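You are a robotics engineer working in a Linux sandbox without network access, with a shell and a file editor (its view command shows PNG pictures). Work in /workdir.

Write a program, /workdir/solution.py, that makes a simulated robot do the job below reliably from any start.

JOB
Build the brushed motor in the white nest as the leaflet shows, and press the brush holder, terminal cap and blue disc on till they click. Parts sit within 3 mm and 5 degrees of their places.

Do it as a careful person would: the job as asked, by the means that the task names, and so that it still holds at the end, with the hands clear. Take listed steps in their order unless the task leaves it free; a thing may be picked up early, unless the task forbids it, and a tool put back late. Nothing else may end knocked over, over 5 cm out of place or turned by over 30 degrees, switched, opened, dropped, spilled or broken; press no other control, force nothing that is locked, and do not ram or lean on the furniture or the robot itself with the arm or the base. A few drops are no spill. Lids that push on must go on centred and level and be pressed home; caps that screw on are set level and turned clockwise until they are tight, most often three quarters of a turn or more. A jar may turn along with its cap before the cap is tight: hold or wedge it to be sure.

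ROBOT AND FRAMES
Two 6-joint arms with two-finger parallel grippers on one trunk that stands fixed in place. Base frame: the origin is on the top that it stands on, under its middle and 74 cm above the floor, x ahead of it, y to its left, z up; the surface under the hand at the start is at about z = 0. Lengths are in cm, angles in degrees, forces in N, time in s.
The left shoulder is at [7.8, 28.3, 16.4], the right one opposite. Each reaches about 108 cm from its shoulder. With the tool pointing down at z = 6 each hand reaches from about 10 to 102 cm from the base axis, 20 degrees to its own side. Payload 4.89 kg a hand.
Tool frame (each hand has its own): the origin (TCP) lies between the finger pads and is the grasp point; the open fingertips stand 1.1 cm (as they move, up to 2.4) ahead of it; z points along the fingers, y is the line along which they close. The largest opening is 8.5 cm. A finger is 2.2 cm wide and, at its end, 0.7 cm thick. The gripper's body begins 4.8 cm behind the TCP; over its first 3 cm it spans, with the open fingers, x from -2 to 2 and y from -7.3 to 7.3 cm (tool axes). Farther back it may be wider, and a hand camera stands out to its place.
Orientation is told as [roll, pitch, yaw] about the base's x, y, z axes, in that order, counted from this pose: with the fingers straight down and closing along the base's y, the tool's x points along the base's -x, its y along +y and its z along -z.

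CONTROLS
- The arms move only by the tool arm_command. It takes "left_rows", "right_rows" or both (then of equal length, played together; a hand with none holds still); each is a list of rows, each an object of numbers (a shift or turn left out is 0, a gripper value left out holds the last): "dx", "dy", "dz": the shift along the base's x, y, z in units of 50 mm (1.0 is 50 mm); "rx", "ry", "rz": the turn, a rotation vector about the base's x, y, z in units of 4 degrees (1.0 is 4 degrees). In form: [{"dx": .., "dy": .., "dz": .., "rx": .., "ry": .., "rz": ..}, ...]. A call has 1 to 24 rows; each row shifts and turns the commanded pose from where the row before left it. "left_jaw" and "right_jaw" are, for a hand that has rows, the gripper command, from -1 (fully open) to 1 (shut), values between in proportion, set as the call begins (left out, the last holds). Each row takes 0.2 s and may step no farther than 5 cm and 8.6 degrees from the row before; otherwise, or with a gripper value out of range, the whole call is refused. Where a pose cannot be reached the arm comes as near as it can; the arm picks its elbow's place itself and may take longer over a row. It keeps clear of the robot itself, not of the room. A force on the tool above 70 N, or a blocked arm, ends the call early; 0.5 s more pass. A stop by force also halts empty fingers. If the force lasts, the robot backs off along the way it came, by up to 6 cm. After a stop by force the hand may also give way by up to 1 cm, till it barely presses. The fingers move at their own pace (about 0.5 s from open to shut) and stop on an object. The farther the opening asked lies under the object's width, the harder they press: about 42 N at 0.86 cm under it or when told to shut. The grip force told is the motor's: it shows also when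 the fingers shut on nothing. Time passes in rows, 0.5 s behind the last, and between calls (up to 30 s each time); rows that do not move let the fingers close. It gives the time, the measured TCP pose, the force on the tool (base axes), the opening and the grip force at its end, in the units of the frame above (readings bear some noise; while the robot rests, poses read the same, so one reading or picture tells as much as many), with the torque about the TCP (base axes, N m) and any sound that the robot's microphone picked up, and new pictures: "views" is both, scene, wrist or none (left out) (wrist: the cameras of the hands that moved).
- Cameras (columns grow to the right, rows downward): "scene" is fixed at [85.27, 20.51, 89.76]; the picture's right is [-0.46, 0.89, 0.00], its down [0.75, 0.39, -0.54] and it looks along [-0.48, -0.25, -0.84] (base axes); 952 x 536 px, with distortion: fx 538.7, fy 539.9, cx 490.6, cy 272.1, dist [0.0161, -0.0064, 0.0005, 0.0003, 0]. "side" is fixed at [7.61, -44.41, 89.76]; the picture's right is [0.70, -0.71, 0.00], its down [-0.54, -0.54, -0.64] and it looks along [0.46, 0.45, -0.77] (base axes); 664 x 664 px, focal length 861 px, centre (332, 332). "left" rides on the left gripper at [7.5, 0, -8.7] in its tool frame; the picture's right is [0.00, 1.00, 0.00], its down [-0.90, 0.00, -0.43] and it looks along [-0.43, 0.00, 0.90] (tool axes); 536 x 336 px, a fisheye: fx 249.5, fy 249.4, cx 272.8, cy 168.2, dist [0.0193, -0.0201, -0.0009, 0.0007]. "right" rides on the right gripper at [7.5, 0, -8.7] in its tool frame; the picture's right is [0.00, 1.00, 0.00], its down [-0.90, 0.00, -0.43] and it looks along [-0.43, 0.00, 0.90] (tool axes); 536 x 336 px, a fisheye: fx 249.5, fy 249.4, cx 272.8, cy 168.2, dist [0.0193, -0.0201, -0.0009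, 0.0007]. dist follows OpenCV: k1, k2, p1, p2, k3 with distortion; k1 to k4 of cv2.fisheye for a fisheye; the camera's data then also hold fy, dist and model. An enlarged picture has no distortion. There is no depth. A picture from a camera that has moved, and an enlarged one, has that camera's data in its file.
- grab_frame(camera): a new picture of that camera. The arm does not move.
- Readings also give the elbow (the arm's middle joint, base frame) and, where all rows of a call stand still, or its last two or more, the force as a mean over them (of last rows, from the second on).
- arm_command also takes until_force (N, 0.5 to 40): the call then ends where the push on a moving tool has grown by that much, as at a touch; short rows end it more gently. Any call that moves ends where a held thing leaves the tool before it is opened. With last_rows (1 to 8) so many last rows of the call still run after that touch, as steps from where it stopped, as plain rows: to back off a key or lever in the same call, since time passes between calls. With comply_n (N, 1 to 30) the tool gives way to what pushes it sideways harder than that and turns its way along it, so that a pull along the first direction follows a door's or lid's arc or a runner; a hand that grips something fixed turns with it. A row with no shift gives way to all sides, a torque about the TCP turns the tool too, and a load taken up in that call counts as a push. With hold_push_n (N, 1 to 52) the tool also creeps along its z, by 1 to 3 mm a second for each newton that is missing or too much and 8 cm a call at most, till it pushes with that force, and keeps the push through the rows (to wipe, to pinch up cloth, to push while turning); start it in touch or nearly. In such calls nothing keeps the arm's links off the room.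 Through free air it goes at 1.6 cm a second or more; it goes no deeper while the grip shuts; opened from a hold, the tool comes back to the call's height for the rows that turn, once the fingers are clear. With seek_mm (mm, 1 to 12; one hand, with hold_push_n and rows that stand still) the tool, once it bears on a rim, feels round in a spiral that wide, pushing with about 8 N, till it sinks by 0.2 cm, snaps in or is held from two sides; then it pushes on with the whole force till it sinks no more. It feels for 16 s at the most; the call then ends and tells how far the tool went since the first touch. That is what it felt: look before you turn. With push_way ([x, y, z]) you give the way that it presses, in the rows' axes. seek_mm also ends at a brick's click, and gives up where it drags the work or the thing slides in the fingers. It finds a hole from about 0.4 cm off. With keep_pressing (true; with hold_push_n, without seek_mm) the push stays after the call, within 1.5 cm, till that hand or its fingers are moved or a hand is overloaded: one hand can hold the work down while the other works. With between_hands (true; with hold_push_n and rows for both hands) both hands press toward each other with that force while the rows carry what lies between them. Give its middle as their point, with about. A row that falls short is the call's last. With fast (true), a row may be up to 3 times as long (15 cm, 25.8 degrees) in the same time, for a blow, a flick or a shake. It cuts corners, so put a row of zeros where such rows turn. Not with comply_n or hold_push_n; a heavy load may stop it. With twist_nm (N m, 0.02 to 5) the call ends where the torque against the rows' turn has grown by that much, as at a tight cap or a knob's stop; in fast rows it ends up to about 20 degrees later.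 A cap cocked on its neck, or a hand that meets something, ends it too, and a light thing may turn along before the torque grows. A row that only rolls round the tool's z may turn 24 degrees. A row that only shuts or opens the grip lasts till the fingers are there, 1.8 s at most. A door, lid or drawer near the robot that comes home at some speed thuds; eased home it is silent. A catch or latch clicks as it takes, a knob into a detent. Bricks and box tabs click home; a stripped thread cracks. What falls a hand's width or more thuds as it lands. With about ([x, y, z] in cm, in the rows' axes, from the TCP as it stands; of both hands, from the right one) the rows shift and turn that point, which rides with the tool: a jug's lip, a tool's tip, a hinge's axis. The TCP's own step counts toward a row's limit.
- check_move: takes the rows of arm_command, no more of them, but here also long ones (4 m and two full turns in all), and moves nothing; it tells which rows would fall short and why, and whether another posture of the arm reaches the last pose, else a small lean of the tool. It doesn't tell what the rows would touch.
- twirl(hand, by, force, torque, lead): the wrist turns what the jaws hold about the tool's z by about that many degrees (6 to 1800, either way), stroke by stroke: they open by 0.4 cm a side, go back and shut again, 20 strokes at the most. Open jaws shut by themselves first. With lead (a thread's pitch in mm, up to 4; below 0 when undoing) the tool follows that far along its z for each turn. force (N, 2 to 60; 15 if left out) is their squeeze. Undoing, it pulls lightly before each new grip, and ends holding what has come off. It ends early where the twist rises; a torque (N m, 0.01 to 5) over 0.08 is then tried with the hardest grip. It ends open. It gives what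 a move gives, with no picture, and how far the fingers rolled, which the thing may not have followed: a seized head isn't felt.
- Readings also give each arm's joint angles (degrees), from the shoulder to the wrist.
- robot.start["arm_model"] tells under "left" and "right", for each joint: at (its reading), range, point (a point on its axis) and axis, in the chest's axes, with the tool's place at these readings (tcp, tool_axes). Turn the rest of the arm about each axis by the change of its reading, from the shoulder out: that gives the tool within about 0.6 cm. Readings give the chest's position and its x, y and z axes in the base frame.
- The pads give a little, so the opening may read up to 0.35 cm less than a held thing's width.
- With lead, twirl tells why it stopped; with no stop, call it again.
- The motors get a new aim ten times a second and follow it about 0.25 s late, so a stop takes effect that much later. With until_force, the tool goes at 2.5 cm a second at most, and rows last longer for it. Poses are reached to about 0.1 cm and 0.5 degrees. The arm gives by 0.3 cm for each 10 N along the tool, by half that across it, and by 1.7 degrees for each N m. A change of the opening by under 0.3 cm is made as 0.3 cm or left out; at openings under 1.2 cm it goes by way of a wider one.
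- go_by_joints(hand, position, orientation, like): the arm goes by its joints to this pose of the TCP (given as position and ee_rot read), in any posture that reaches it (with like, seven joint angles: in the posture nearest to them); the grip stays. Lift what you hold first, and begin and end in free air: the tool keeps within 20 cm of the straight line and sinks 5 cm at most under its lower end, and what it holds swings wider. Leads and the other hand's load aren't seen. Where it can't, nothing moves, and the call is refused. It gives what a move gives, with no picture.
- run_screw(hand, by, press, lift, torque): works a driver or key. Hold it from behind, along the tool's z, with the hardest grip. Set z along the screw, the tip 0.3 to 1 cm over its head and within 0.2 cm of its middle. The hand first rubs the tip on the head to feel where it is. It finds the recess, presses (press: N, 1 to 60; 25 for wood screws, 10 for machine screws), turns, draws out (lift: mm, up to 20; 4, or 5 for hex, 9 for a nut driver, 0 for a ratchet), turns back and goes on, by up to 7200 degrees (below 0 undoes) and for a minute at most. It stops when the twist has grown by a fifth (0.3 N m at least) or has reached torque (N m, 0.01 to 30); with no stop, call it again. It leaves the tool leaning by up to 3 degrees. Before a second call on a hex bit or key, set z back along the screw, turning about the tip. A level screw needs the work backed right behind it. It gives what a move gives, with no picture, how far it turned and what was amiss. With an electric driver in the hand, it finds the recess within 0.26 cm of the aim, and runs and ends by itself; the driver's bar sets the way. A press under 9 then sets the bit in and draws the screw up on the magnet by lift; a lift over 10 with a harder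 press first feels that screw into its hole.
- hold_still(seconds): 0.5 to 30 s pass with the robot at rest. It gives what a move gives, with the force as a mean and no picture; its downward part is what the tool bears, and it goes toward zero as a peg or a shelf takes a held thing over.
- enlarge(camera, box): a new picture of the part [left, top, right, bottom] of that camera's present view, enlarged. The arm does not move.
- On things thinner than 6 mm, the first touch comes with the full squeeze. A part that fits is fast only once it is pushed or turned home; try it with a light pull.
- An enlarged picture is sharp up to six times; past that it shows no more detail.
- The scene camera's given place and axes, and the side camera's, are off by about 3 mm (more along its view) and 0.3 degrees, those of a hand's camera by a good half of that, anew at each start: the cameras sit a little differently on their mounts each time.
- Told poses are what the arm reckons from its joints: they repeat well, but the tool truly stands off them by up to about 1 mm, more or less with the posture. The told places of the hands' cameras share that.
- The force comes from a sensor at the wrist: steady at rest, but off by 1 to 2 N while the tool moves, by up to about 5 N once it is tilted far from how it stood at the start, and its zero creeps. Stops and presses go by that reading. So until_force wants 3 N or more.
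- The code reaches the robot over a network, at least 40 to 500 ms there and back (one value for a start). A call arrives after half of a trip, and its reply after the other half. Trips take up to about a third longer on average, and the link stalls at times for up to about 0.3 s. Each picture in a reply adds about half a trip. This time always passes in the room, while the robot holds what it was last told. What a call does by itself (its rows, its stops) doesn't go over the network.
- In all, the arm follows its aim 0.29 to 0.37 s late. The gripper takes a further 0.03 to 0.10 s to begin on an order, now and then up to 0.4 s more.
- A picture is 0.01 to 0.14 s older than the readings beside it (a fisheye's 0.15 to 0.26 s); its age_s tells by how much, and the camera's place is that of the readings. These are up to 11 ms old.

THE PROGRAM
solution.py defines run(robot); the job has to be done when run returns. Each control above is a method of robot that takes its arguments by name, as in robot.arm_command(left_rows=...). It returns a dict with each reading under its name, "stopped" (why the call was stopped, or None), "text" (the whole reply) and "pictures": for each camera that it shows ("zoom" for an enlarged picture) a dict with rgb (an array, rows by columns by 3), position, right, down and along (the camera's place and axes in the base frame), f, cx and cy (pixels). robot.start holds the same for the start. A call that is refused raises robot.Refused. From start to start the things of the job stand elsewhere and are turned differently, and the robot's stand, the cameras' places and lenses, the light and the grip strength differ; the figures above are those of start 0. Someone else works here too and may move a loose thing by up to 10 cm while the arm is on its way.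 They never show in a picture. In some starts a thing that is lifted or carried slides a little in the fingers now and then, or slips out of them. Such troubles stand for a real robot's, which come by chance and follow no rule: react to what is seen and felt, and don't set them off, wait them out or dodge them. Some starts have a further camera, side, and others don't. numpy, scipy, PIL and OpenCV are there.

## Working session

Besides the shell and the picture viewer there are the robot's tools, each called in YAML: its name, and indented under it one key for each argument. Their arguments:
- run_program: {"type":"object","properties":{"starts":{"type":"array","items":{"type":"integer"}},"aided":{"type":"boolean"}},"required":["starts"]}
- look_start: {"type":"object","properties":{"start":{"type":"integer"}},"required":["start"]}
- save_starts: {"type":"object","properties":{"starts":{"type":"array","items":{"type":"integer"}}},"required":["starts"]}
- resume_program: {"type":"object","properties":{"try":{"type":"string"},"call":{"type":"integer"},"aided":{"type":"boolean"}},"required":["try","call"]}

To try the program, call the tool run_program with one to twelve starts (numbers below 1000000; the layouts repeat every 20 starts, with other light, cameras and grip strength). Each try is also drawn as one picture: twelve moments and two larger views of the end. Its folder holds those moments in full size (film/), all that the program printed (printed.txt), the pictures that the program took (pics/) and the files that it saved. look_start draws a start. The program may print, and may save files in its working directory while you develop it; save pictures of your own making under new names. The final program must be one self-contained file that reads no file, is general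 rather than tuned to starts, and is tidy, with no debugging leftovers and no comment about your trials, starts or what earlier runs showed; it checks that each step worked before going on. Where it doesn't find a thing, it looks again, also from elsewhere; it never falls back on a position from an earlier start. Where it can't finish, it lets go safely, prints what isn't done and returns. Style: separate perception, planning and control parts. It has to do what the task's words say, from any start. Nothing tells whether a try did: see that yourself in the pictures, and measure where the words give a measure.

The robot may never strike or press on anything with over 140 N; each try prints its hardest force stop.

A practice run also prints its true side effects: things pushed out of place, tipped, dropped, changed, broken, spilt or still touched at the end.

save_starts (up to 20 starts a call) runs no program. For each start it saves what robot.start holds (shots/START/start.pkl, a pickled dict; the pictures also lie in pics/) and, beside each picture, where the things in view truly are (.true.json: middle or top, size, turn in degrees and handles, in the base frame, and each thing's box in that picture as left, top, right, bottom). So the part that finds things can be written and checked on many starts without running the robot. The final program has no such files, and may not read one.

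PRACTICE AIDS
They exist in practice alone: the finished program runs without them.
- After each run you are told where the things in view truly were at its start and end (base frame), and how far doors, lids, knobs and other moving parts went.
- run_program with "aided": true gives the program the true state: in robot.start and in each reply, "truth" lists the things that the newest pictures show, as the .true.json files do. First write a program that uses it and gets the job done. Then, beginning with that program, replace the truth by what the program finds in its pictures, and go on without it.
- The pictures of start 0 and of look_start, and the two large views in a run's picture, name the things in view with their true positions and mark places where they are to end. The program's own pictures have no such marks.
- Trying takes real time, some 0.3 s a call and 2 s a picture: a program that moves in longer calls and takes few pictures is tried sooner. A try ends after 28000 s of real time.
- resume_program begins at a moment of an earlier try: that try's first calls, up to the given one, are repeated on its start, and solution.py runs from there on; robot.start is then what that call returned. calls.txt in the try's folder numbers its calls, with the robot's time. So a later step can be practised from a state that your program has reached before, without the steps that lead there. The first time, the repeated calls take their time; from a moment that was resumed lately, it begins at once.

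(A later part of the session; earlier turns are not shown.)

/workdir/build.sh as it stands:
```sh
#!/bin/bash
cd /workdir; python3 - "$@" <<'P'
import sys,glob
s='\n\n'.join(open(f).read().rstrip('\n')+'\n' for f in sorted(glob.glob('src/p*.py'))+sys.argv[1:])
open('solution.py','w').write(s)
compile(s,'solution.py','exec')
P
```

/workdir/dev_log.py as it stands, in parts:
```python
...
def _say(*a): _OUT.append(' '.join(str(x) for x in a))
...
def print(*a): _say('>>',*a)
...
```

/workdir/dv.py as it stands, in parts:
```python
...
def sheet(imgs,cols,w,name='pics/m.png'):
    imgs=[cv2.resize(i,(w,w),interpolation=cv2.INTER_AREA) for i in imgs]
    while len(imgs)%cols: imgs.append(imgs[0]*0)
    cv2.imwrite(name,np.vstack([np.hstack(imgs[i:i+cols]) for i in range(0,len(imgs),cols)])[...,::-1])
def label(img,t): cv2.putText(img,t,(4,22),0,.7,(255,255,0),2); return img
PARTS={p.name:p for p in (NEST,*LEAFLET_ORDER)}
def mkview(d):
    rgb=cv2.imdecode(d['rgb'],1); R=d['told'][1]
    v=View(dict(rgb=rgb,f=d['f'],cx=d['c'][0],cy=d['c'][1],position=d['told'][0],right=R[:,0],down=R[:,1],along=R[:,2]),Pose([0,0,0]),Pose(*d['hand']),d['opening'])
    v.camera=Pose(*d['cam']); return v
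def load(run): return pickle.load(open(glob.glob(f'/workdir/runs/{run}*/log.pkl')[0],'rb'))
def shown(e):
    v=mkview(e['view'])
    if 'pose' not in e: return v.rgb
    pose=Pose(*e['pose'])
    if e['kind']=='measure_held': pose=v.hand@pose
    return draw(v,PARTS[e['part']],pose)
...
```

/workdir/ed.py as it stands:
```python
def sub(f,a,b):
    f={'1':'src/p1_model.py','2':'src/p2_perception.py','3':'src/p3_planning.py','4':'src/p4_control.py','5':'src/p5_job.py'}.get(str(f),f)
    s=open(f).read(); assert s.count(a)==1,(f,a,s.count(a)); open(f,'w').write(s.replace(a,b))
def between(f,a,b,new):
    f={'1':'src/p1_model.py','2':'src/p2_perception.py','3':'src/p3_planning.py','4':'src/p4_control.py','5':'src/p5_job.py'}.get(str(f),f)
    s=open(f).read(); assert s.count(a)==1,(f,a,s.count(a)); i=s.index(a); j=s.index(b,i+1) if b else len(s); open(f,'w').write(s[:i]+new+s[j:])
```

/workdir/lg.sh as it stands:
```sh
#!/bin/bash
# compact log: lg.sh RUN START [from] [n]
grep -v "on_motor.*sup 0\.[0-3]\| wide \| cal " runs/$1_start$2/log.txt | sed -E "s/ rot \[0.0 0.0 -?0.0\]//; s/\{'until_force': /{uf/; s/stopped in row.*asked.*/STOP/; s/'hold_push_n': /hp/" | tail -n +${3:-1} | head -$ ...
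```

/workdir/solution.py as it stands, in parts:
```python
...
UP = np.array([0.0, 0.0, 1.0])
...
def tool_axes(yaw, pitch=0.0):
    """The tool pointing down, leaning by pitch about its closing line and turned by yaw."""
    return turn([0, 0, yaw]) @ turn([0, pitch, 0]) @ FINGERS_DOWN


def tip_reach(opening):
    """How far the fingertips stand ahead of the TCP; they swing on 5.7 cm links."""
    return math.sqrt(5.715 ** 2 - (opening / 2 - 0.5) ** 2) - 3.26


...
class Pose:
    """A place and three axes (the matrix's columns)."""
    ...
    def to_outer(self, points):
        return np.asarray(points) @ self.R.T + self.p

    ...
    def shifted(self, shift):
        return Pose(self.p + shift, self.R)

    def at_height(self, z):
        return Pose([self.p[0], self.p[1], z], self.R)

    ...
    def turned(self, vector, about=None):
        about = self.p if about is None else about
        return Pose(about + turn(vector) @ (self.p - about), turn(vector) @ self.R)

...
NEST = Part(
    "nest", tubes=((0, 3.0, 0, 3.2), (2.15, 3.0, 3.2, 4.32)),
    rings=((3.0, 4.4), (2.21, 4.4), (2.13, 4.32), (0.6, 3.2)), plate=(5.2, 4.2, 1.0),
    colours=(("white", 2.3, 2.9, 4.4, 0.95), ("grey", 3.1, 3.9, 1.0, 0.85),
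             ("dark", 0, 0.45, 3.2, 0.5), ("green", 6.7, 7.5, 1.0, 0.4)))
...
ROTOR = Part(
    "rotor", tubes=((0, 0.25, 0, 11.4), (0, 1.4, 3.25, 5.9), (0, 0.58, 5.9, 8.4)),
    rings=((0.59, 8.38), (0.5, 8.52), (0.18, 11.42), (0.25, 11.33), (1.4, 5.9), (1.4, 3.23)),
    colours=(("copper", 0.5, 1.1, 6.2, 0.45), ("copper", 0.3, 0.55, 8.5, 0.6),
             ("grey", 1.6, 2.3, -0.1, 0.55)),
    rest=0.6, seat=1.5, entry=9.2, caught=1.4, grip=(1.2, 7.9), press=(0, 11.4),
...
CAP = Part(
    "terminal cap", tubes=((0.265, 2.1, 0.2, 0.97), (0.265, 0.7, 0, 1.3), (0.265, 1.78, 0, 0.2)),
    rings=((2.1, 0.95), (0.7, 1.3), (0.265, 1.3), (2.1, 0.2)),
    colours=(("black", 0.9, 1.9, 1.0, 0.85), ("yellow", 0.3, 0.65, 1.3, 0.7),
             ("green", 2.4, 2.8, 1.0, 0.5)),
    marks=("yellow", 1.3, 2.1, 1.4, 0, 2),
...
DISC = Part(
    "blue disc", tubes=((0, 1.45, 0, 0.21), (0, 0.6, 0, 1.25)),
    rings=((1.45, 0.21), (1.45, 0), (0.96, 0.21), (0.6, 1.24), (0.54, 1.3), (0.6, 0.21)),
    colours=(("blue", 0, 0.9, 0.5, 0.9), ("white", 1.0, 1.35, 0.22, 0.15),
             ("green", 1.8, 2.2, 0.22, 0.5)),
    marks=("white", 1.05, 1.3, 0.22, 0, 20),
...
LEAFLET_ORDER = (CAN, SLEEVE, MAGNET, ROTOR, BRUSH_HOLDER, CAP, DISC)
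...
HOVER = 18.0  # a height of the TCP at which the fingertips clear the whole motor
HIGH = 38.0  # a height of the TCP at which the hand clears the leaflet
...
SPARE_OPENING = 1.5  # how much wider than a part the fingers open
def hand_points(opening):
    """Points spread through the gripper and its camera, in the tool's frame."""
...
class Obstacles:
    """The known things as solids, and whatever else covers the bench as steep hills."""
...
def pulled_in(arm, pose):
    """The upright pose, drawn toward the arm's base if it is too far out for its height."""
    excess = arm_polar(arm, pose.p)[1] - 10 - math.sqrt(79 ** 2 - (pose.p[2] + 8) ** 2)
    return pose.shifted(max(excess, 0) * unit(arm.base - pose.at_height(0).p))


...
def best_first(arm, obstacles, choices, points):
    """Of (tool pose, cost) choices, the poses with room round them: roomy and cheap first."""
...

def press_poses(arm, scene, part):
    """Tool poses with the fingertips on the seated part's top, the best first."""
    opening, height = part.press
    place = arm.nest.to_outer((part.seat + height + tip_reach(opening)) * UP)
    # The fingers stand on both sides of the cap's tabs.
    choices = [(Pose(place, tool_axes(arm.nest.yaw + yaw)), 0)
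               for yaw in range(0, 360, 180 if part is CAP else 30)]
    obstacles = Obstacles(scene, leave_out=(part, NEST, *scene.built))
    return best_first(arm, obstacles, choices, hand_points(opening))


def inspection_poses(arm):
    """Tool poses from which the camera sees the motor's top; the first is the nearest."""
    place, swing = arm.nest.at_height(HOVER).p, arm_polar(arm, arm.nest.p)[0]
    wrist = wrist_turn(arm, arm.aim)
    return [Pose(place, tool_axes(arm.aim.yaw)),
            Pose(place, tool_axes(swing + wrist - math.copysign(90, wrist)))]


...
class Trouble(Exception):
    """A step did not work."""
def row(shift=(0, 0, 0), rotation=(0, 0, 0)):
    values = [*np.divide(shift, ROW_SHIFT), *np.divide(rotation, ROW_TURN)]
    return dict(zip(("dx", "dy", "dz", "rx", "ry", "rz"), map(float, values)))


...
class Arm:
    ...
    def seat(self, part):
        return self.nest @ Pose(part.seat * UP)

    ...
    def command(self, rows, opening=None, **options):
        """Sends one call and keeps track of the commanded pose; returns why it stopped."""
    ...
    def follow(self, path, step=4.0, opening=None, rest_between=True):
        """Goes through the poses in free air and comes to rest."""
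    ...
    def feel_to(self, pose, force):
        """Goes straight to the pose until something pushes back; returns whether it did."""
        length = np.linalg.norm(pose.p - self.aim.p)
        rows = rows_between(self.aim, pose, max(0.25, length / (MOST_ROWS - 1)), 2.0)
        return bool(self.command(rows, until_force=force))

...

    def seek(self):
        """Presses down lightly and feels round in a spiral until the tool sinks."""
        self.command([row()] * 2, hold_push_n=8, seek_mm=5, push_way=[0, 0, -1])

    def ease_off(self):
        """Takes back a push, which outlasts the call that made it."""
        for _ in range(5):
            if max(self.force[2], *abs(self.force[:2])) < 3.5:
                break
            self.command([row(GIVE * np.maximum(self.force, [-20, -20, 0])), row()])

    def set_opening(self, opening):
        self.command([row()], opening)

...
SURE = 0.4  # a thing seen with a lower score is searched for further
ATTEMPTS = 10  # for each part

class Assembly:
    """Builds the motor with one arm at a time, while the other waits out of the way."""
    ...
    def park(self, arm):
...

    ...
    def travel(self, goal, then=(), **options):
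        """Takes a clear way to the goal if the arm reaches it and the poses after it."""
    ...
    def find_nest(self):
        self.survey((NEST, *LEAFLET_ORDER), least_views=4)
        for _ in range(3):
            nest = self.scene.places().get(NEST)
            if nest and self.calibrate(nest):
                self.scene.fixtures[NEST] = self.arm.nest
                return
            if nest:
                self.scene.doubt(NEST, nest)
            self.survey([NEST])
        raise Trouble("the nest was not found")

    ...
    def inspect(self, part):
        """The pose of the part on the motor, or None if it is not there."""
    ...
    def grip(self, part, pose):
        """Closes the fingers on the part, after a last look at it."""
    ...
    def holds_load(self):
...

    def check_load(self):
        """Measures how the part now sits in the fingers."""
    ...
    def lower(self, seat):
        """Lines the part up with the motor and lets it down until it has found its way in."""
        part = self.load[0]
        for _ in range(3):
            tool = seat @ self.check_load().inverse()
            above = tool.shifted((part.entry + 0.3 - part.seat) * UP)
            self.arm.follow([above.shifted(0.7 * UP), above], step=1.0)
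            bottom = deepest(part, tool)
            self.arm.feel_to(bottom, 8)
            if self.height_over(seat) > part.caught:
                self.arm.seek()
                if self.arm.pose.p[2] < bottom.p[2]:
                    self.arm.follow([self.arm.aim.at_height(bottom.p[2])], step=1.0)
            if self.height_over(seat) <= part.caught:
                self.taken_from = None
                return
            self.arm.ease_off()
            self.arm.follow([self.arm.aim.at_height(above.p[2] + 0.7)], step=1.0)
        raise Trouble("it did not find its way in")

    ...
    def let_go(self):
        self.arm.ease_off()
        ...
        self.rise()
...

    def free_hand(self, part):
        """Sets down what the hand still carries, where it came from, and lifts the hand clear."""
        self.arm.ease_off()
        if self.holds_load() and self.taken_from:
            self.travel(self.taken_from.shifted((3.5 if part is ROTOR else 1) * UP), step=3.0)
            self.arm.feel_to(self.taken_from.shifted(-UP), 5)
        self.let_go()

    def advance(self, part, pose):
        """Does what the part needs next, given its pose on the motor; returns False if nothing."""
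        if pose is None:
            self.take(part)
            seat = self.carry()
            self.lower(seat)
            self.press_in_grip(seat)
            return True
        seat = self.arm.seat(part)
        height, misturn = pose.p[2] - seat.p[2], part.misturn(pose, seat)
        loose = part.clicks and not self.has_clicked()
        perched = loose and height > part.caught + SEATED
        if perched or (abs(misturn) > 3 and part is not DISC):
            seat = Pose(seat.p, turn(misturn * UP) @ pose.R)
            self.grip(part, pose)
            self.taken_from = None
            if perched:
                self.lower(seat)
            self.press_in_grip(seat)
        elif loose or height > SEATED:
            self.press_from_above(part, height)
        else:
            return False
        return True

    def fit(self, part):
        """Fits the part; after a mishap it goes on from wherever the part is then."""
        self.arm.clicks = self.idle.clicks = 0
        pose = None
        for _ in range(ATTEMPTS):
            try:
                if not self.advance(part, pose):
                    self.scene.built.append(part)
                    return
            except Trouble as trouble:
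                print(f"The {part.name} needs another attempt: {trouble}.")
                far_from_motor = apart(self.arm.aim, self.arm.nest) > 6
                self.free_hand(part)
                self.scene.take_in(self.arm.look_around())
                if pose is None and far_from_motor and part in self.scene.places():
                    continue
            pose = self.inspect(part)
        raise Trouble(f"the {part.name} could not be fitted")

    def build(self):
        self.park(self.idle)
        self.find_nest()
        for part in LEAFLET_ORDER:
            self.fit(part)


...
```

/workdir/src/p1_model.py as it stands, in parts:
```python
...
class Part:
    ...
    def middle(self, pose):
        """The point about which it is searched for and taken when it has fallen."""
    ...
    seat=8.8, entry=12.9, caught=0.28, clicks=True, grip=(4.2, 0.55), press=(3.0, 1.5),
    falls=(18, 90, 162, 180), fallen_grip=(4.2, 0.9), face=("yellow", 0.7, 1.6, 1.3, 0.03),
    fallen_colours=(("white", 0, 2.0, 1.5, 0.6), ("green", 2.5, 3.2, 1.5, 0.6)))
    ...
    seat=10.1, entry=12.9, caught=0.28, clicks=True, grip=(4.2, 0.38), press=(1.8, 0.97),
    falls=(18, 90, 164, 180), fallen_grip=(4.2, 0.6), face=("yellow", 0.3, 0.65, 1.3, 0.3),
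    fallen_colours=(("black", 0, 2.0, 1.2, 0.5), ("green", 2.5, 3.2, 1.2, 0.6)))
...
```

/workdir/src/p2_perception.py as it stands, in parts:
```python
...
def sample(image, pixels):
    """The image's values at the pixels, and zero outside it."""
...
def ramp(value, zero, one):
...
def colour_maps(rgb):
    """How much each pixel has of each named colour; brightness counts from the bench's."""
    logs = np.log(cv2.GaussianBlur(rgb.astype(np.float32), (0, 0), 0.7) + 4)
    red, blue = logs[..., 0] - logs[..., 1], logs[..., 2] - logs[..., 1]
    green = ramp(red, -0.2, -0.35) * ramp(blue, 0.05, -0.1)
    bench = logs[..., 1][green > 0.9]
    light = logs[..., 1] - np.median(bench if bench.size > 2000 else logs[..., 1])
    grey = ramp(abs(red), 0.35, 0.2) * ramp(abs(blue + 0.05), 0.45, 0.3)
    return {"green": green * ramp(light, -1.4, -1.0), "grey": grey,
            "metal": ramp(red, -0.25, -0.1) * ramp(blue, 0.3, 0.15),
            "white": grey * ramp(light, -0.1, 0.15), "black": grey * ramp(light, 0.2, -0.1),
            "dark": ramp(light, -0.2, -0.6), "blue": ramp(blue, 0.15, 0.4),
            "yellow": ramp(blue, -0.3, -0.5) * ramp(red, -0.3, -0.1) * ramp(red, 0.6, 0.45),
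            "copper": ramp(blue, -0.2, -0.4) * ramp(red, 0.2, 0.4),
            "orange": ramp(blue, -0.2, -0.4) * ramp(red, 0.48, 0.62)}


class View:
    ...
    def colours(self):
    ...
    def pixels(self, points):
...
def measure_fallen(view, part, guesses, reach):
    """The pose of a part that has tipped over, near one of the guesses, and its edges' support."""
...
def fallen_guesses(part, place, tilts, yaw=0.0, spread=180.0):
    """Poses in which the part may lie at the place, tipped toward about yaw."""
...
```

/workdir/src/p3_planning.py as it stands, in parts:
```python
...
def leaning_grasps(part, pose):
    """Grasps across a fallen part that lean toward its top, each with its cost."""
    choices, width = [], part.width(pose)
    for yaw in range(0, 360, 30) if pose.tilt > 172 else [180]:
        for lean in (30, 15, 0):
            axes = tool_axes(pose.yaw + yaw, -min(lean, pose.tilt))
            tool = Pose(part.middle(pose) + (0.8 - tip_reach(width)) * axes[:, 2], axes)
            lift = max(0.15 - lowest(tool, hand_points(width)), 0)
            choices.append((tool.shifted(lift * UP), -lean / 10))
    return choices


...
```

View /workdir/pics/m.png

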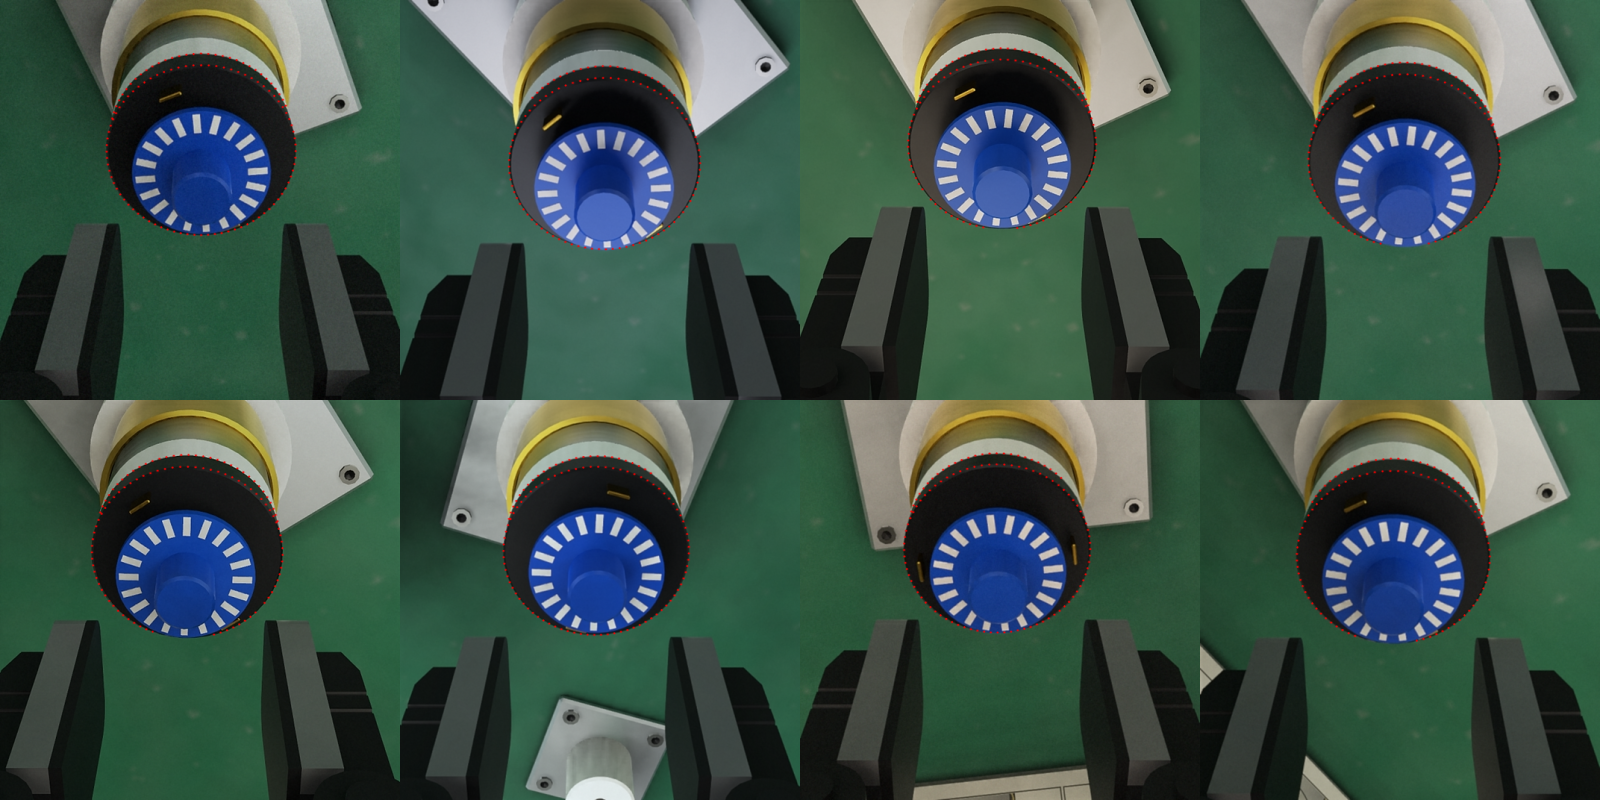

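```bash
cd /workdir && cat > e6.py <<'E'
from ed import *
between(3,'def press_poses(','def inspection_poses(','''def over_motor(arm, scene, part, contact, yaws):
    """Tool poses for the fingertips' contact (opening, height) with a seated part, best first."""
    opening, height = contact
    place = arm.nest.to_outer((part.seat + height + tip_reach(opening)) * UP)
    choices = [(Pose(place, tool_axes(arm.nest.yaw + yaw)), 0) for yaw in yaws]
    obstacles = Obstacles(scene, leave_out=(part, NEST, *scene.built))
    return best_first(arm, obstacles, choices, hand_points(opening + SPARE_OPENING))


def press_poses(arm, scene, part):
    """Tool poses with the fingertips on the part's top; on the cap they stand beside its tabs."""
    return over_motor(arm, scene, part, part.press, range(0, 360, 180 if part is CAP else 30))


def cap_grasps(arm, scene):
    """Grasps of the seated cap from which the camera sees both its tabs beside the disc."""
    return over_motor(arm, scene, CAP, CAP.grip, (90, 270))


''')
sub(4,'''    def seek(self):
        """Presses down lightly and feels round in a spiral until the tool sinks."""
        self.command([row()] * 2, hold_push_n=8, seek_mm=5, push_way=[0, 0, -1])
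''','''    def seek(self, width):
        """Presses down lightly and feels round in a spiral that wide until the tool sinks."""
        self.command([row()] * 2, hold_push_n=8, seek_mm=10 * width, push_way=[0, 0, -1])
''')
sub(5,'''        for _ in range(3):
            held = self.check_load()
''','''        for spiral in (0.2, 0.4, 0.6):
            held = self.check_load()
''')
sub(5,'self.arm.seek()','self.arm.seek(spiral)')
sub(5,'''ATTEMPTS = 10''','''SQUARE = 3.0  # a part that is turned by less than this lies as the leaflet shows
ATTEMPTS = 10''')
sub(5,'(abs(misturn) > 3 and part is not DISC)','(abs(misturn) > SQUARE and part is not DISC)')
sub(5,'''    def free_hand(self, part):
        """Sets down what the hand still carries, where it came from, and lifts the hand clear."""
        self.arm.ease_off()
        if self.holds_load() and self.taken_from:
            self.travel(self.taken_from.shifted((3.5 if part is ROTOR else 1) * UP), step=3.0)
''','''    def free_hand(self):
        """Sets down what the hand still carries, where it came from, and lifts the hand clear."""
        self.arm.ease_off()
        if self.holds_load() and self.taken_from:
            clear = 3.5 if self.load[0] is ROTOR else 1.0
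            self.travel(self.taken_from.shifted(clear * UP), step=3.0)
''')
sub(5,'self.free_hand(part)','self.free_hand()')
between(5,'    def build(self):',None,'''    def square_motor(self):
        """Checks that the last presses have not turned the motor in the nest, or turns it back."""
        arm, opening = self.arm, CAP.grip[0] + SPARE_OPENING
        for _ in range(3):
            grasp = next((tool for tool in cap_grasps(arm, self.scene)
                          if self.travel(tool.at_height(HOVER), [tool], opening=opening)), None)
            pose = self.inspect(CAP)
            if pose is None:
                raise Trouble("the cap was not seen on the finished motor")
            misturn = CAP.misturn(pose, arm.seat(CAP))
            if abs(misturn) < SQUARE:
                return
            if grasp and not arm.feel_to(grasp.shifted((pose.p - arm.nest.p) * [1, 1, 0]), 5):
                arm.set_opening(0)
                arm.follow([arm.aim.turned(misturn * UP)])
            self.let_go()
        raise Trouble("the motor is still turned in the nest")

    def build(self):
        self.park(self.idle)
        self.find_nest()
        for part in LEAFLET_ORDER:
            self.fit(part)
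        self.square_motor()

    def give_up(self):
        """Lets go safely, takes the hand out of the way and says what is not done."""
        try:
            self.free_hand()
            self.arm.follow([pulled_in(self.arm, self.arm.aim.at_height(HIGH))])
        except Trouble as trouble:
            print(f"The hand could not be taken clear: {trouble}.")
        for part in LEAFLET_ORDER:
            if part not in self.scene.built:
                print(f"Not done: the {part.name} is not fitted.")


def run(robot):
    assembly = Assembly(robot)
    try:
        assembly.build()
    except Exception as trouble:  # whatever it is, the hand has to let go and be clear
        print(f"Stopped: {trouble}.")
        assembly.give_up()
    else:
        print("The motor is built.")
''')
E
python3 e6.py && cat >> dev_log.py <<'E'
_gu=Assembly.give_up
def _give_up(self):
    import traceback; _say(traceback.format_exc()); _gu(self)
Assembly.give_up=_give_up
E
./build.sh dev_log.py dev_tip.py && tail -3 solution.py
```

```text
Assembly.carry=_tip
SEED=0
WHICH=('rotor','brush holder','terminal cap','blue disc')
```

run_program:
  starts: [3,9,12]
  aided: true

```text
start 3: the program ran to its end; ended at 843 s after 470 calls; force stops 0; side effects: none; picture: runs/023_start3/film.png
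truly, at the start (base frame, cm): large motor can middle [25.9, 20.4, 3.0], turned 95.0 degrees; flux sleeve middle [45.4, 22.1, 1.6], turned 94.0 degrees; ferrite magnet ring middle [26.5, -5.3, 1.8], turned 80.0 degrees; large wound rotor middle [42.0, -19.0, 6.3], turned -90.0 degrees; brush holder middle [47.8, -10.1, 0.8], turned -177.0 degrees; terminal cap middle [38.2, 9.2, 0.8], turned 17.0 degrees; speed sensor disc middle [35.6, -28.1, 0.7], turned 169.0 degrees; leaflet middle [65.5, -0.1, 13.3], turned -89.0 degrees; parts bin middle [70.5, 43.0, 3.0], turned -93.0 degrees; parts bin middle [70.5, -53.0, 3.0], turned -87.0 degrees
truly, at the end (base frame, cm): large motor can middle [37.0, -5.0, 6.2], turned 65.0 degrees; flux sleeve middle [37.0, -5.0, 6.0], turned 79.0 degrees; ferrite magnet ring middle [37.0, -4.9, 6.0], turned 63.0 degrees; large wound rotor middle [31.2, -12.1, 1.4], turned -60.0 degrees; brush holder middle [47.8, -10.1, 0.8], turned -177.0 degrees; terminal cap middle [38.2, 9.2, 0.8], turned 17.0 degrees; speed sensor disc middle [35.6, -28.1, 0.7], turned 169.0 degrees; leaflet middle [65.5, -0.1, 13.3], turned -89.0 degrees
The rotor needs another attempt: dropped. | The rotor needs another attempt: it was not found where a hand can get at it. | The rotor needs another attempt: it was not found where a hand can get at it. | The rotor needs another attempt: it was not found where a hand can get at it. | The rotor needs another attempt: it was not found where a hand can get at it. | The rotor needs another attempt: it

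start 9: the program ran to its end; ended at 780 s after 527 calls; force stops 0; side effects: none; picture: runs/023_start9/film.png
truly, at the start (base frame, cm): large motor can middle [27.0, 7.1, 3.0], turned 180.0 degrees; flux sleeve middle [26.1, -12.4, 1.6], turned 13.0 degrees; ferrite magnet ring middle [20.5, -2.4, 1.8], turned 0.0 degrees; large wound rotor middle [42.0, -19.0, 6.3], turned -90.0 degrees; brush holder middle [49.3, 6.8, 0.8], turned -61.0 degrees; terminal cap middle [34.4, -30.6, 0.8], turned -49.0 degrees; speed sensor disc middle [41.6, 9.1, 0.7], turned 57.0 degrees; leaflet middle [66.1, -5.6, 13.3], turned -89.0 degrees; parts bin middle [70.5, -53.0, 3.0], turned -87.0 degrees; parts bin middle [70.5, 43.0, 3.0], turned -93.0 degrees
truly, at the end (base frame, cm): large motor can middle [37.0, -5.0, 6.2], turned 164.0 degrees; flux sleeve middle [37.0, -5.0, 6.0], turned 14.0 degrees; ferrite magnet ring middle [37.0, -5.0, 6.0], turned -11.0 degrees; large wound rotor middle [37.0, -5.0, 7.2], turned 35.0 degrees; brush holder middle [37.0, -5.0, 9.6], turned -90.0 degrees; terminal cap middle [37.0, -5.0, 10.9], turned -90.0 degrees; speed sensor disc middle [37.0, -5.0, 12.6], turned 50.0 degrees; leaflet middle [66.1, -5.6, 13.3], turned -89.0 degrees
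The rotor needs another attempt: dropped. | The brush holder needs another attempt: it was not as it had been seen. | The brush holder needs another attempt: dropped. | The terminal cap needs another attempt: dropped. | The blue disc needs another attempt: dropped.

start 12: the program ran to its end; ended at 657 s after 445 calls; force stops 0; side effects: none; picture: runs/023_start12/film.png
truly, at the start (base frame, cm): large motor can middle [40.6, 4.0, 3.0], turned 106.0 degrees; flux sleeve middle [32.8, 40.2, 1.6], turned 171.0 degrees; ferrite magnet ring middle [10.6, 14.2, 1.8], turned -136.0 degrees; large wound rotor middle [37.0, -4.0, 6.3], turned -90.0 degrees; brush holder middle [37.2, -12.1, 0.8], turned -48.0 degrees; terminal cap middle [15.9, 6.8, 0.8], turned 68.0 degrees; speed sensor disc middle [22.3, 15.0, 0.7], turned -6.0 degrees; leaflet middle [60.0, 18.1, 13.3], turned -99.0 degrees; parts bin middle [65.5, -38.0, 3.0], turned -87.0 degrees; parts bin middle [65.5, 58.0, 3.0], turned -93.0 degrees
truly, at the end (base frame, cm): large motor can middle [32.0, 10.0, 6.2], turned 108.0 degrees; flux sleeve middle [32.0, 10.0, 6.0], turned 161.0 degrees; ferrite magnet ring middle [31.9, 9.9, 6.0], turned -167.0 degrees; large wound rotor middle [32.0, 10.0, 7.2], turned 79.0 degrees; brush holder middle [32.0, 10.0, 9.6], turned -92.0 degrees; terminal cap middle [15.3, 9.5, 2.1], turned 155.0 degrees; speed sensor disc middle [22.3, 15.0, 0.7], turned -6.0 degrees
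The rotor needs another attempt: dropped. | The brush holder needs another attempt: dropped. | The terminal cap needs another attempt: dropped. | The terminal cap needs another attempt: it was not as it had been seen. | The terminal cap needs another attempt: it was not as it had been seen. | The terminal cap needs another attempt: it was not as it had been seen. | The terminal cap needs another a
```

```bash
cd /workdir; ./lg.sh 023 3 | sed -n '/DROP/,$p' | head -14; echo; ./lg.sh 023 9 | sed -n '/DROP/,$p' | grep -v "held\|t[0-9]* [rl] .*o [0-9.]* F[^{]*$" | head -70
```

```text
DROP rotor {'centre': [31.2, -12.1, 1.4], 'yaw': -60.0, 'tilt': 90}
>> The rotor needs another attempt: dropped.
  found 0.55@[33 -11]t90 0.49@[33 -11]t89 0.49@[33 -11]t91 0.44@[33 -11]t89 0.41@[32 -11]t90 0.40@[33 -11]t90 0.27@[31 -10]t0 0.26@[36 -5]t0
#37 fallen rotor [31.7 -11.5 1.4] t90 y-147 -> None sup 0.27
#39 standing rotor [32.33 -9.71 0.60] d [0.83 0.49 0.00] sup 0.15 like 0.00
>> The rotor needs another attempt: it was not found where a hand can get at it.
  found 0.49@[33 -11]t91 0.47@[33 -11]t90 0.19@[37 -5]t0 0.17@[33 -11]t91 0.16@[29 -13]t91 0.14@[29 -13]t90 0.14@[29 -13]t90 0.14@[29 -13]t90
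#55 fallen rotor [29.4 -13.4 1.4] t91 y-155 -> None sup 0.27
>> The rotor needs another attempt: it was not found where a hand can get at it.
  found 0.21@[36 -5]t0 0.17@[33 -11]t90 0.15@[33 -11]t91 0.14@[29 -13]t91 0.13@[32 -11]t89 0.13@[33 -11]t90 0.13@[33 -11]t90 0.12@[32 -11]t89
>> The rotor needs another attempt: it was not found where a hand can get at it.
  found 0.28@[36 -5]t0 0.17@[33 -11]t90 0.17@[33 -11]t90 0.15@[29 -13]t90 0.14@[33 -11]t89 0.14@[29 -13]t91 0.13@[32 -11]t89 0.13@[30 -13]t90
>> The rotor needs another attempt: it was not found where a hand can get at it.
  found 0.22@[36 -5]t0 0.18@[33 -11]t90 0.17@[33 -11]t90 0.17@[33 -11]t90 0.15@[29 -13]t89 0.15@[29 -13]t90 0.14@[33 -11]t89 0.14@[29 -13]t91

DROP rotor {'centre': [34.6, -19.2, 1.3], 'yaw': -74.0, 'tilt': 92}
>> The rotor needs another attempt: dropped.
  found 0.47@[36 -20]t90 0.46@[37 -18]t90 0.45@[37 -18]t89 0.41@[37 -18]t91 0.38@[37 -18]t90 0.14@[32 -20]t90 0.14@[36 -5]t0 0.11@[38 -20]t0
#37 fallen rotor [36.0 -19.9 1.4] t90 y-165 -> None sup 0.26
#40 fallen rotor [36.7 -18.4 1.4] t90 y15 -> [36.7 -18.4 1.3] t90 y17 sup 0.54
#41 fallen rotor [36.7 -18.4 1.3] t90 y17 -> [36.7 -18.4 1.3] t91 y17 sup 0.69
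   t306 l [37.58 -18.09 2.87] yaw -163 o 2.76 F [0.7 0.5 0.0] {uf5} 
   t321 l [36.94 -6.46 11.41] yaw -90 o 1.16 F [-1.1 0.5 0.6] {uf8} 
#43 on_motor rotor [36.96 -4.84 1.58] d [0.05 0.09 0.08] sup 0.67 
#44 standing brush holder [49.20 6.87 0.00] d [-0.02 0.03 0.00] sup 0.91 like 0.97 turn -61.2
#45 standing brush holder [49.17 6.80 0.00] d [-0.03 -0.07 0.00] sup 0.01 like 0.00
>> The brush holder needs another attempt: it was not as it had been seen.
#47 standing brush holder [50.92 14.77 0.00] d [-0.00 0.01 0.00] sup 0.93 like 0.97 turn -53.0
#48 standing brush holder [50.92 14.74 0.00] d [0.00 -0.03 0.00] sup 0.94 like 0.97 turn -51.9
   t349 l [50.98 14.71 2.79] yaw -53 o 5.68 F [0.2 -0.1 0.5] {uf5} 
DROP brush holder {'centre': [41.9, 14.9, 0.8], 'yaw': -75.0, 'tilt': 0}
>> The brush holder needs another attempt: dropped.
#51 standing brush holder [41.81 15.00 0.00] d [0.01 0.00 0.00] sup 0.93 like 0.97 turn -75.4
#52 standing brush holder [41.85 14.99 0.00] d [0.03 -0.01 0.00] sup 0.93 like 0.97 turn -75.1
   t382 l [41.91 15.07 2.76] yaw -75 o 5.68 F [-0.9 0.1 1.4] {uf5} 
   t396 l [36.86 -4.89 11.70] yaw -90 o 4.2 F [0.1 -0.6 2.1] {uf8} STOP
   t399 l [36.88 -4.90 11.67] yaw -90 o 4.2 F [-0.2 1.6 15.1] {hp15} 
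   t401 l [36.89 -4.88 11.56] yaw -90 o 4.2 F [-1.5 3.5 27.5] {hp25}  heard: snap
#56 on_motor brush holder [36.89 -4.92 8.81] d [-0.03 0.01 0.01] sup 0.90  turn -89.2
#57 standing terminal cap [34.37 -30.55 0.00] d [-0.03 0.09 0.00] sup 0.92 like 1.00 turn -49.1
#58 standing terminal cap [34.40 -30.54 0.00] d [0.02 0.01 0.00] sup 0.95 like 1.00 turn -49.5
   t419 l [34.41 -30.59 2.64] yaw -49 o 5.76 F [0.0 0.0 -0.3] {uf5} 
DROP terminal cap None
>> The terminal cap needs another attempt: dropped.
#61 standing terminal cap [35.19 -31.55 0.00] d [0.80 -1.00 0.00] sup 0.00 like 0.00
  found 0.99@[26 -14]t164 0.87@[25 -14]t164 0.87@[26 -14]t164 0.81@[26 -14]t163 0.51@[72 15]t91 0.50@[4 -6]t91 0.46@[3 -35]t92 0.45@[12 -46]t91
#72 fallen terminal cap [25.6 -14.4 0.9] t164 y29 -> [25.6 -14.4 0.7] t178 y33 sup 0.70
#73 fallen terminal cap [25.6 -14.4 0.7] t178 y33 -> [25.6 -14.6 0.7] t180 y33 sup 0.71
   t519 l [25.58 -13.94 2.62] yaw -87 o 5.68 F [0.2 0.9 0.4] {uf5} 
   t532 l [25.58 -13.95 2.88] yaw -58 o 4.16 F [-1.9 -0.7 5.5] {uf4} STOP
#76 standing terminal cap [26.92 -13.85 0.00] d [0.05 -0.03 0.00] sup 0.95 like 1.00 turn 80.2
#77 standing terminal cap [26.92 -13.85 0.00] d [-0.00 -0.01 0.00] sup 0.94 like 1.00 turn 80.6
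   t550 l [26.90 -13.84 2.61] yaw -100 o 5.64 F [1.1 -0.3 1.4] {uf5} 
   t562 l [36.88 -4.91 12.87] yaw -90 o 4.2 F [1.0 0.0 1.7] {uf8} STOP
   t565 l [36.87 -4.96 12.84] yaw -90 o 4.2 F [0.5 1.9 14.5] {hp15} 
   t567 l [36.90 -4.95 12.73] yaw -90 o 4.2 F [-3.4 5.6 26.8] {hp25}  heard: snap
#81 on_motor terminal cap [36.92 -4.93 10.09] d [0.00 -0.01 -0.01] sup 0.93  turn 89.9
#82 standing blue disc [41.49 9.12 0.00] d [0.03 0.02 0.00] sup 0.76 like 0.98 turn 2.6
#83 standing blue disc [41.51 9.12 0.00] d [0.02 0.01 0.00] sup 0.85 like 0.97 turn 2.6
   t582 l [41.56 9.14 2.85] yaw -45 o 2.76 F [0.7 0.0 0.8] {uf5} 
DROP blue disc {'centre': [25.9, 13.3, 0.7], 'yaw': -25.0, 'tilt': 180}
>> The blue disc needs another attempt: dropped.
#86 standing blue disc [40.62 9.47 0.00] d [-0.89 0.34 0.00] sup 0.03 like 0.00
  found 1.00@[26 13]t180 1.00@[26 13]t180 1.00@[26 13]t180 1.00@[26 13]t180 0.00@[42 9]t0
#97 fallen blue disc [25.8 13.5 1.2] t180 y-0 -> [25.8 13.4 1.2] t180 y0 sup 0.96
#98 fallen blue disc [25.8 13.4 1.2] t180 y0 -> [25.8 13.5 1.2] t180 y1 sup 0.99
   t660 l [24.98 13.45 2.78] yaw 0 o 4.39 F [0.4 -0.1 0.3] {uf5} 
   t672 l [20.94 13.44 2.95] yaw 12 o 2.89 F [-1.0 0.1 1.3] {uf4} STOP
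  found 0.92@[18 13]t129 0.87@[18 13]t129 0.79@[18 13]t128
#110 fallen blue disc [17.8 12.6 1.2] t129 y-139 -> [17.8 12.6 1.3] t129 y-137 sup 0.91
#111 fallen blue disc [17.8 12.6 1.3] t129 y-137 -> [17.7 12.6 1.2] t129 y-137 sup 0.84
   t727 l [17.21 12.09 2.73] yaw 43 o 4.45 F [0.0 0.4 0.0] {uf5} 
   t740 l [17.18 12.10 2.95] yaw 5 o 2.79 F [-0.3 0.5 0.1] {uf4} STOP
#114 standing blue disc [16.80 12.20 0.00] d [0.01 0.01 0.00] sup 0.71 like 0.98 turn -7.5
#115 standing blue disc [16.81 12.22 0.00] d [0.01 0.01 0.00] sup 0.82 like 0.97 turn -7.5
   t756 l [16.81 12.25 2.83] yaw 0 o 2.68 F [-0.3 0.8 -0.3] {uf5} 
   t766 l [36.98 -5.04 14.82] yaw -28 o 1.2 F [-0.7 0.1 1.7] {uf8} STOP
   t768 l [37.01 -5.06 14.80] yaw -28 o 1.2 F [-3.8 3.3 17.3] {hp15} 
   t770 l [36.99 -5.06 14.79] yaw -28 o 1.2 F [-2.9 3.7 25.5] {hp25} 
   t772 l [37.00 -5.03 14.48] yaw -28 o 1.16 F [-2.6 4.8 34.6] {hp35}  heard: snap
#119 on_motor blue disc [36.87 -4.87 11.91] d [-0.04 0.06 0.01] sup 0.77  turn -3.8
#120 on_motor terminal cap [36.96 -4.92 10.02] d [0.05 0.00 -0.08] sup 0.96  turn 90.0
>> The motor is built.
real 1771
```

```bash
cd /workdir && ./lg.sh 023 12 | sed -n '/DROP brush/,$p' | grep -v "t[0-9]* [rl] .*o [0-9.]* F[^{]*$" | head -40
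```

```text
DROP brush holder {'centre': [22.4, -6.0, 0.8], 'yaw': -77.0, 'tilt': 0}
>> The brush holder needs another attempt: dropped.
#45 standing brush holder [22.34 -6.06 0.00] d [-0.03 0.03 0.00] sup 0.88 like 0.97 turn -77.0
#46 standing brush holder [22.33 -6.05 0.00] d [-0.01 0.00 0.00] sup 0.89 like 0.97 turn -75.7
   t307 r [22.33 -6.09 2.81] yaw -257 o 5.68 F [-0.6 1.2 -0.4] {uf5} 
#47 held brush holder [0.05 0.04 2.81] d [0.08 0.07 -0.02] rot [0.0 0.2 -0.0] sup 0.91  turn -75.4
#48 held brush holder [0.05 0.05 2.81] d [-0.00 0.00 0.01] rot [-0.0 0.1 0.0] sup 0.90  turn -89.8
   t319 r [31.99 9.92 11.75] yaw 88 o 4.2 F [0.3 0.9 1.3] {uf8} STOP
#49 held brush holder [0.04 0.05 2.82] d [-0.01 0.00 0.01] rot [0.0 -0.2 -0.0] sup 0.80  turn 89.5
   t322 r [32.01 9.94 11.64] yaw 88 o 4.2 F [-2.2 -3.0 15.3] {hp15}  heard: snap
#50 on_motor brush holder [31.92 9.93 8.78] d [-0.01 -0.01 -0.02] sup 0.91  turn 89.0
#51 standing terminal cap [15.86 6.70 0.00] d [0.11 0.05 0.00] sup 0.93 like 1.00 turn 68.4
#52 standing terminal cap [15.87 6.74 0.00] d [0.01 0.03 0.00] sup 0.96 like 1.00 turn 68.3
   t336 r [15.90 6.76 2.54] yaw 68 o 5.68 F [-1.1 0.9 0.0] {uf5} 
#53 held terminal cap [0.02 0.06 2.61] d [0.02 0.05 0.04] rot [-0.2 0.0 0.0] sup 0.92  turn 68.3
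DROP terminal cap {'centre': [15.3, 9.5, 2.1], 'yaw': 155.0, 'tilt': 90}
>> The terminal cap needs another attempt: dropped.
  found 0.95@[15 9]t89 0.55@[15 9]t90 0.47@[4 6]t91 0.40@[3 -35]t90 0.33@[4 34]t94 0.33@[15 9]t90 0.25@[15 9]t90 0.20@[12 38]t90
#65 fallen terminal cap [15.2 9.2 2.1] t89 y65 -> [15.1 9.4 2.0] t90 y-115 sup 0.87
#66 fallen terminal cap [15.1 9.4 2.0] t90 y-115 -> [15.2 9.5 2.0] t90 y65 sup 0.66
>> The terminal cap needs another attempt: it was not as it had been seen.
#68 fallen terminal cap [15.2 9.5 2.0] t90 y65 -> [15.1 9.4 2.0] t90 y-115 sup 0.89
#69 fallen terminal cap [15.1 9.4 2.0] t90 y-115 -> [15.2 9.5 2.1] t90 y65 sup 0.68
>> The terminal cap needs another attempt: it was not as it had been seen.
#71 fallen terminal cap [15.2 9.5 2.1] t90 y65 -> [15.1 9.4 2.0] t90 y-115 sup 0.88
#72 fallen terminal cap [15.1 9.4 2.0] t90 y-115 -> [15.2 9.4 2.1] t90 y65 sup 0.69
>> The terminal cap needs another attempt: it was not as it had been seen.
#74 fallen terminal cap [15.2 9.4 2.1] t90 y65 -> [15.1 9.4 2.0] t90 y-115 sup 0.88
#75 fallen terminal cap [15.1 9.4 2.0] t90 y-115 -> [15.2 9.5 2.1] t90 y65 sup 0.70
>> The terminal cap needs another attempt: it was not as it had been seen.
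#77 fallen terminal cap [15.2 9.5 2.1] t90 y65 -> [15.1 9.4 2.0] t90 y-115 sup 0.89
#78 fallen terminal cap [15.1 9.4 2.0] t90 y-115 -> [15.2 9.5 2.1] t90 y65 sup 0.69
>> The terminal cap needs another attempt: it was not as it had been seen.
#80 fallen terminal cap [15.2 9.5 2.1] t90 y65 -> [15.1 9.4 2.0] t90 y-115 sup 0.88
#81 fallen terminal cap [15.1 9.4 2.0] t90 y-115 -> [15.2 9.4 2.1] t90 y65 sup 0.69
>> The terminal cap needs another attempt: it was not as it had been seen.
#83 fallen terminal cap [15.2 9.4 2.1] t90 y65 -> [15.1 9.4 2.0] t90 y-115 sup 0.88
#84 fallen terminal cap [15.1 9.4 2.0] t90 y-115 -> [15.2 9.5 2.1] t90 y65 sup 0.69
>> The terminal cap needs another attempt: it was not as it had been seen.
#86 fallen terminal cap [15.2 9.5 2.1] t90 y65 -> [15.1 9.4 2.0] t90 y-115 sup 0.87
```

```bash
cd /workdir && cat > t12.py <<'E'
from dv import *
A=load('023_start3'); B=load('023_start12')
ims=[label(shown(A[i]),str(i)) for i in (37,55)]+[label(shown(B[i]),str(i)) for i in (65,66)]
ims+= [mkview(A[i]['view']).rgb for i in (37,)]+[mkview(B[i]['view']).rgb for i in (66,)]
sheet(ims,3,480)
E
python3 t12.py
```

```text
(no output)
```

View /workdir/pics/m.png

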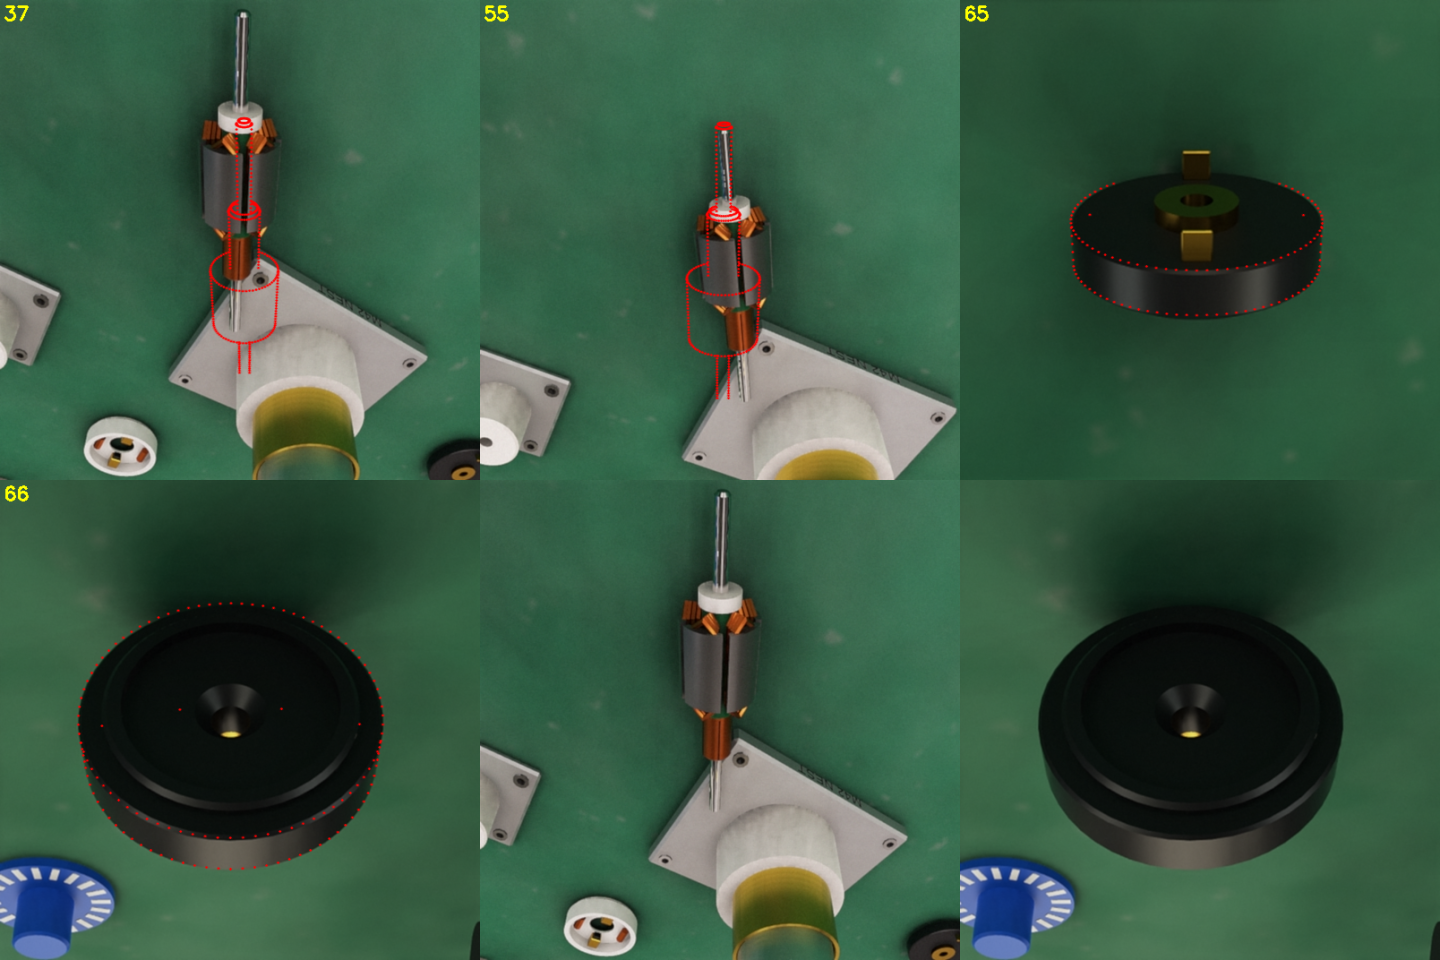

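```bash
cd /workdir && cat > e7.py <<'E'
from ed import *
sub(2,'''            "copper": ramp(blue, -0.2''','''            "brass": ramp(blue, -0.5, -0.7),
            "copper": ramp(blue, -0.2''')
sub(1,'face=("yellow", 0.7, 1.6, 1.3, 0.03)','face=("brass", 0.7, 1.6, 1.3, 0.03)')
sub(1,'face=("yellow", 0.3, 0.65, 1.3, 0.3)','face=("brass", 0.3, 0.65, 1.3, 0.3)')
sub(3,'''            choices.append((tool.shifted(lift * UP), -lean / 10))
''','''            # A shallower grasp is worse, but it clears a plate beside the part.
            choices += [(tool.shifted((lift + more) * UP), 10 * more - lean / 10) for more in (0, 0.6)]
''')
E
python3 e7.py; cat > t12.py <<'E'
from dv import *
B=load('023_start12')
def share(v,part,pose):
    colour, inner, outer, height, least = part.face
    around = np.array([*map(heading, range(0, 360, 5))])
    points = pose.to_outer(np.linspace(inner, outer, 8)[:, None, None] * around + height * UP)
    return sample(v.colours[colour], v.pixels(points)).mean()
for i in (65,66):
    e=B[i]; v=mkview(e['view']); g=Pose(*e['guess']); pose,s=measure_fallen(v,CAP,fallen_guesses(CAP,CAP.middle(g),CAP.falls,g.yaw,20),1.0)
    print(i,share(v,CAP,pose),s)
for f in sorted(glob.glob('runs/017*/log.pkl')):
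    L=pickle.load(open(f,'rb'))
    print(f[5:16],[round(float(share(mkview(e['view']),PARTS[e['part']],Pose(*e['pose']))),2) for e in L if e['kind']=='measure_standing' and e['part'] in('brush holder','terminal cap') and e['support']>.5], [round(float(mkview(e['view']).colours['brass'].mean()),3) for e in L if e['kind']=='measure_standing' and e['part']=='magnet ring'])
E
python3 t12.py; cat t9.py | head -40
```

```text
65 1.0 0.8727272727272727
66 0.009144794 0.66
017_start10 [0.21, 0.21, 0.22, 1.0, 1.0] [0.0, 0.0]
017_start11 [0.2, 0.22, 1.0, 1.0] [0.0, 0.0, 0.0, 0.0]
017_start12 [0.23, 0.24, 1.0, 1.0] [0.0, 0.0]
017_start13 [0.21, 0.23, 1.0, 1.0] [0.0, 0.0]
017_start14 [0.21, 0.24, 1.0, 1.0] [0.0, 0.0]
017_start15 [0.21, 0.23, 1.0, 1.0] [0.0, 0.0]
017_start4/ [0.2, 0.23, 1.0, 1.0] [0.0, 0.0]
017_start5/ [0.21, 0.23, 1.0, 1.0] [0.0, 0.0]
017_start6/ [0.2, 0.23, 1.0, 1.0] [0.0, 0.0]
017_start7/ [0.23, 0.24, 1.0, 1.0] [0.0, 0.0]
017_start8/ [0.22, 0.24, 1.0, 1.0] [0.0, 0.0]
017_start9/ [0.21, 0.23, 1.0, 1.0] [0.0, 0.0]
from dv import *
import sys,time
L=load(sys.argv[1]); part=PARTS[sys.argv[2]]; a,b=int(sys.argv[3]),int(sys.argv[4]); sc=Scene(); V=[]
for i,e in enumerate(L[:b+1]):
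    if e['kind']=='wide':
        v=mkview(e['view']); sc.take_in(v)
        if i>=a: V.append(v)
    if e['kind']=='cal': sc.fixtures[NEST]=Pose(*e['nest']); sc.built=[PARTS[n] for n in e['built']]
sc.built=list(LEAFLET_ORDER[:LEAFLET_ORDER.index(part)])
sc.forget(part); t=time.time()
for v in V: sc.take_in_fallen(v,part)
print(time.time()-t,[(round(float(s.score),2),part.middle(s.pose)[:2].round().tolist(),round(s.pose.tilt)) for s in sorted(sc.sightings,key=lambda s:-s.score) if s.part is part][:8])
```

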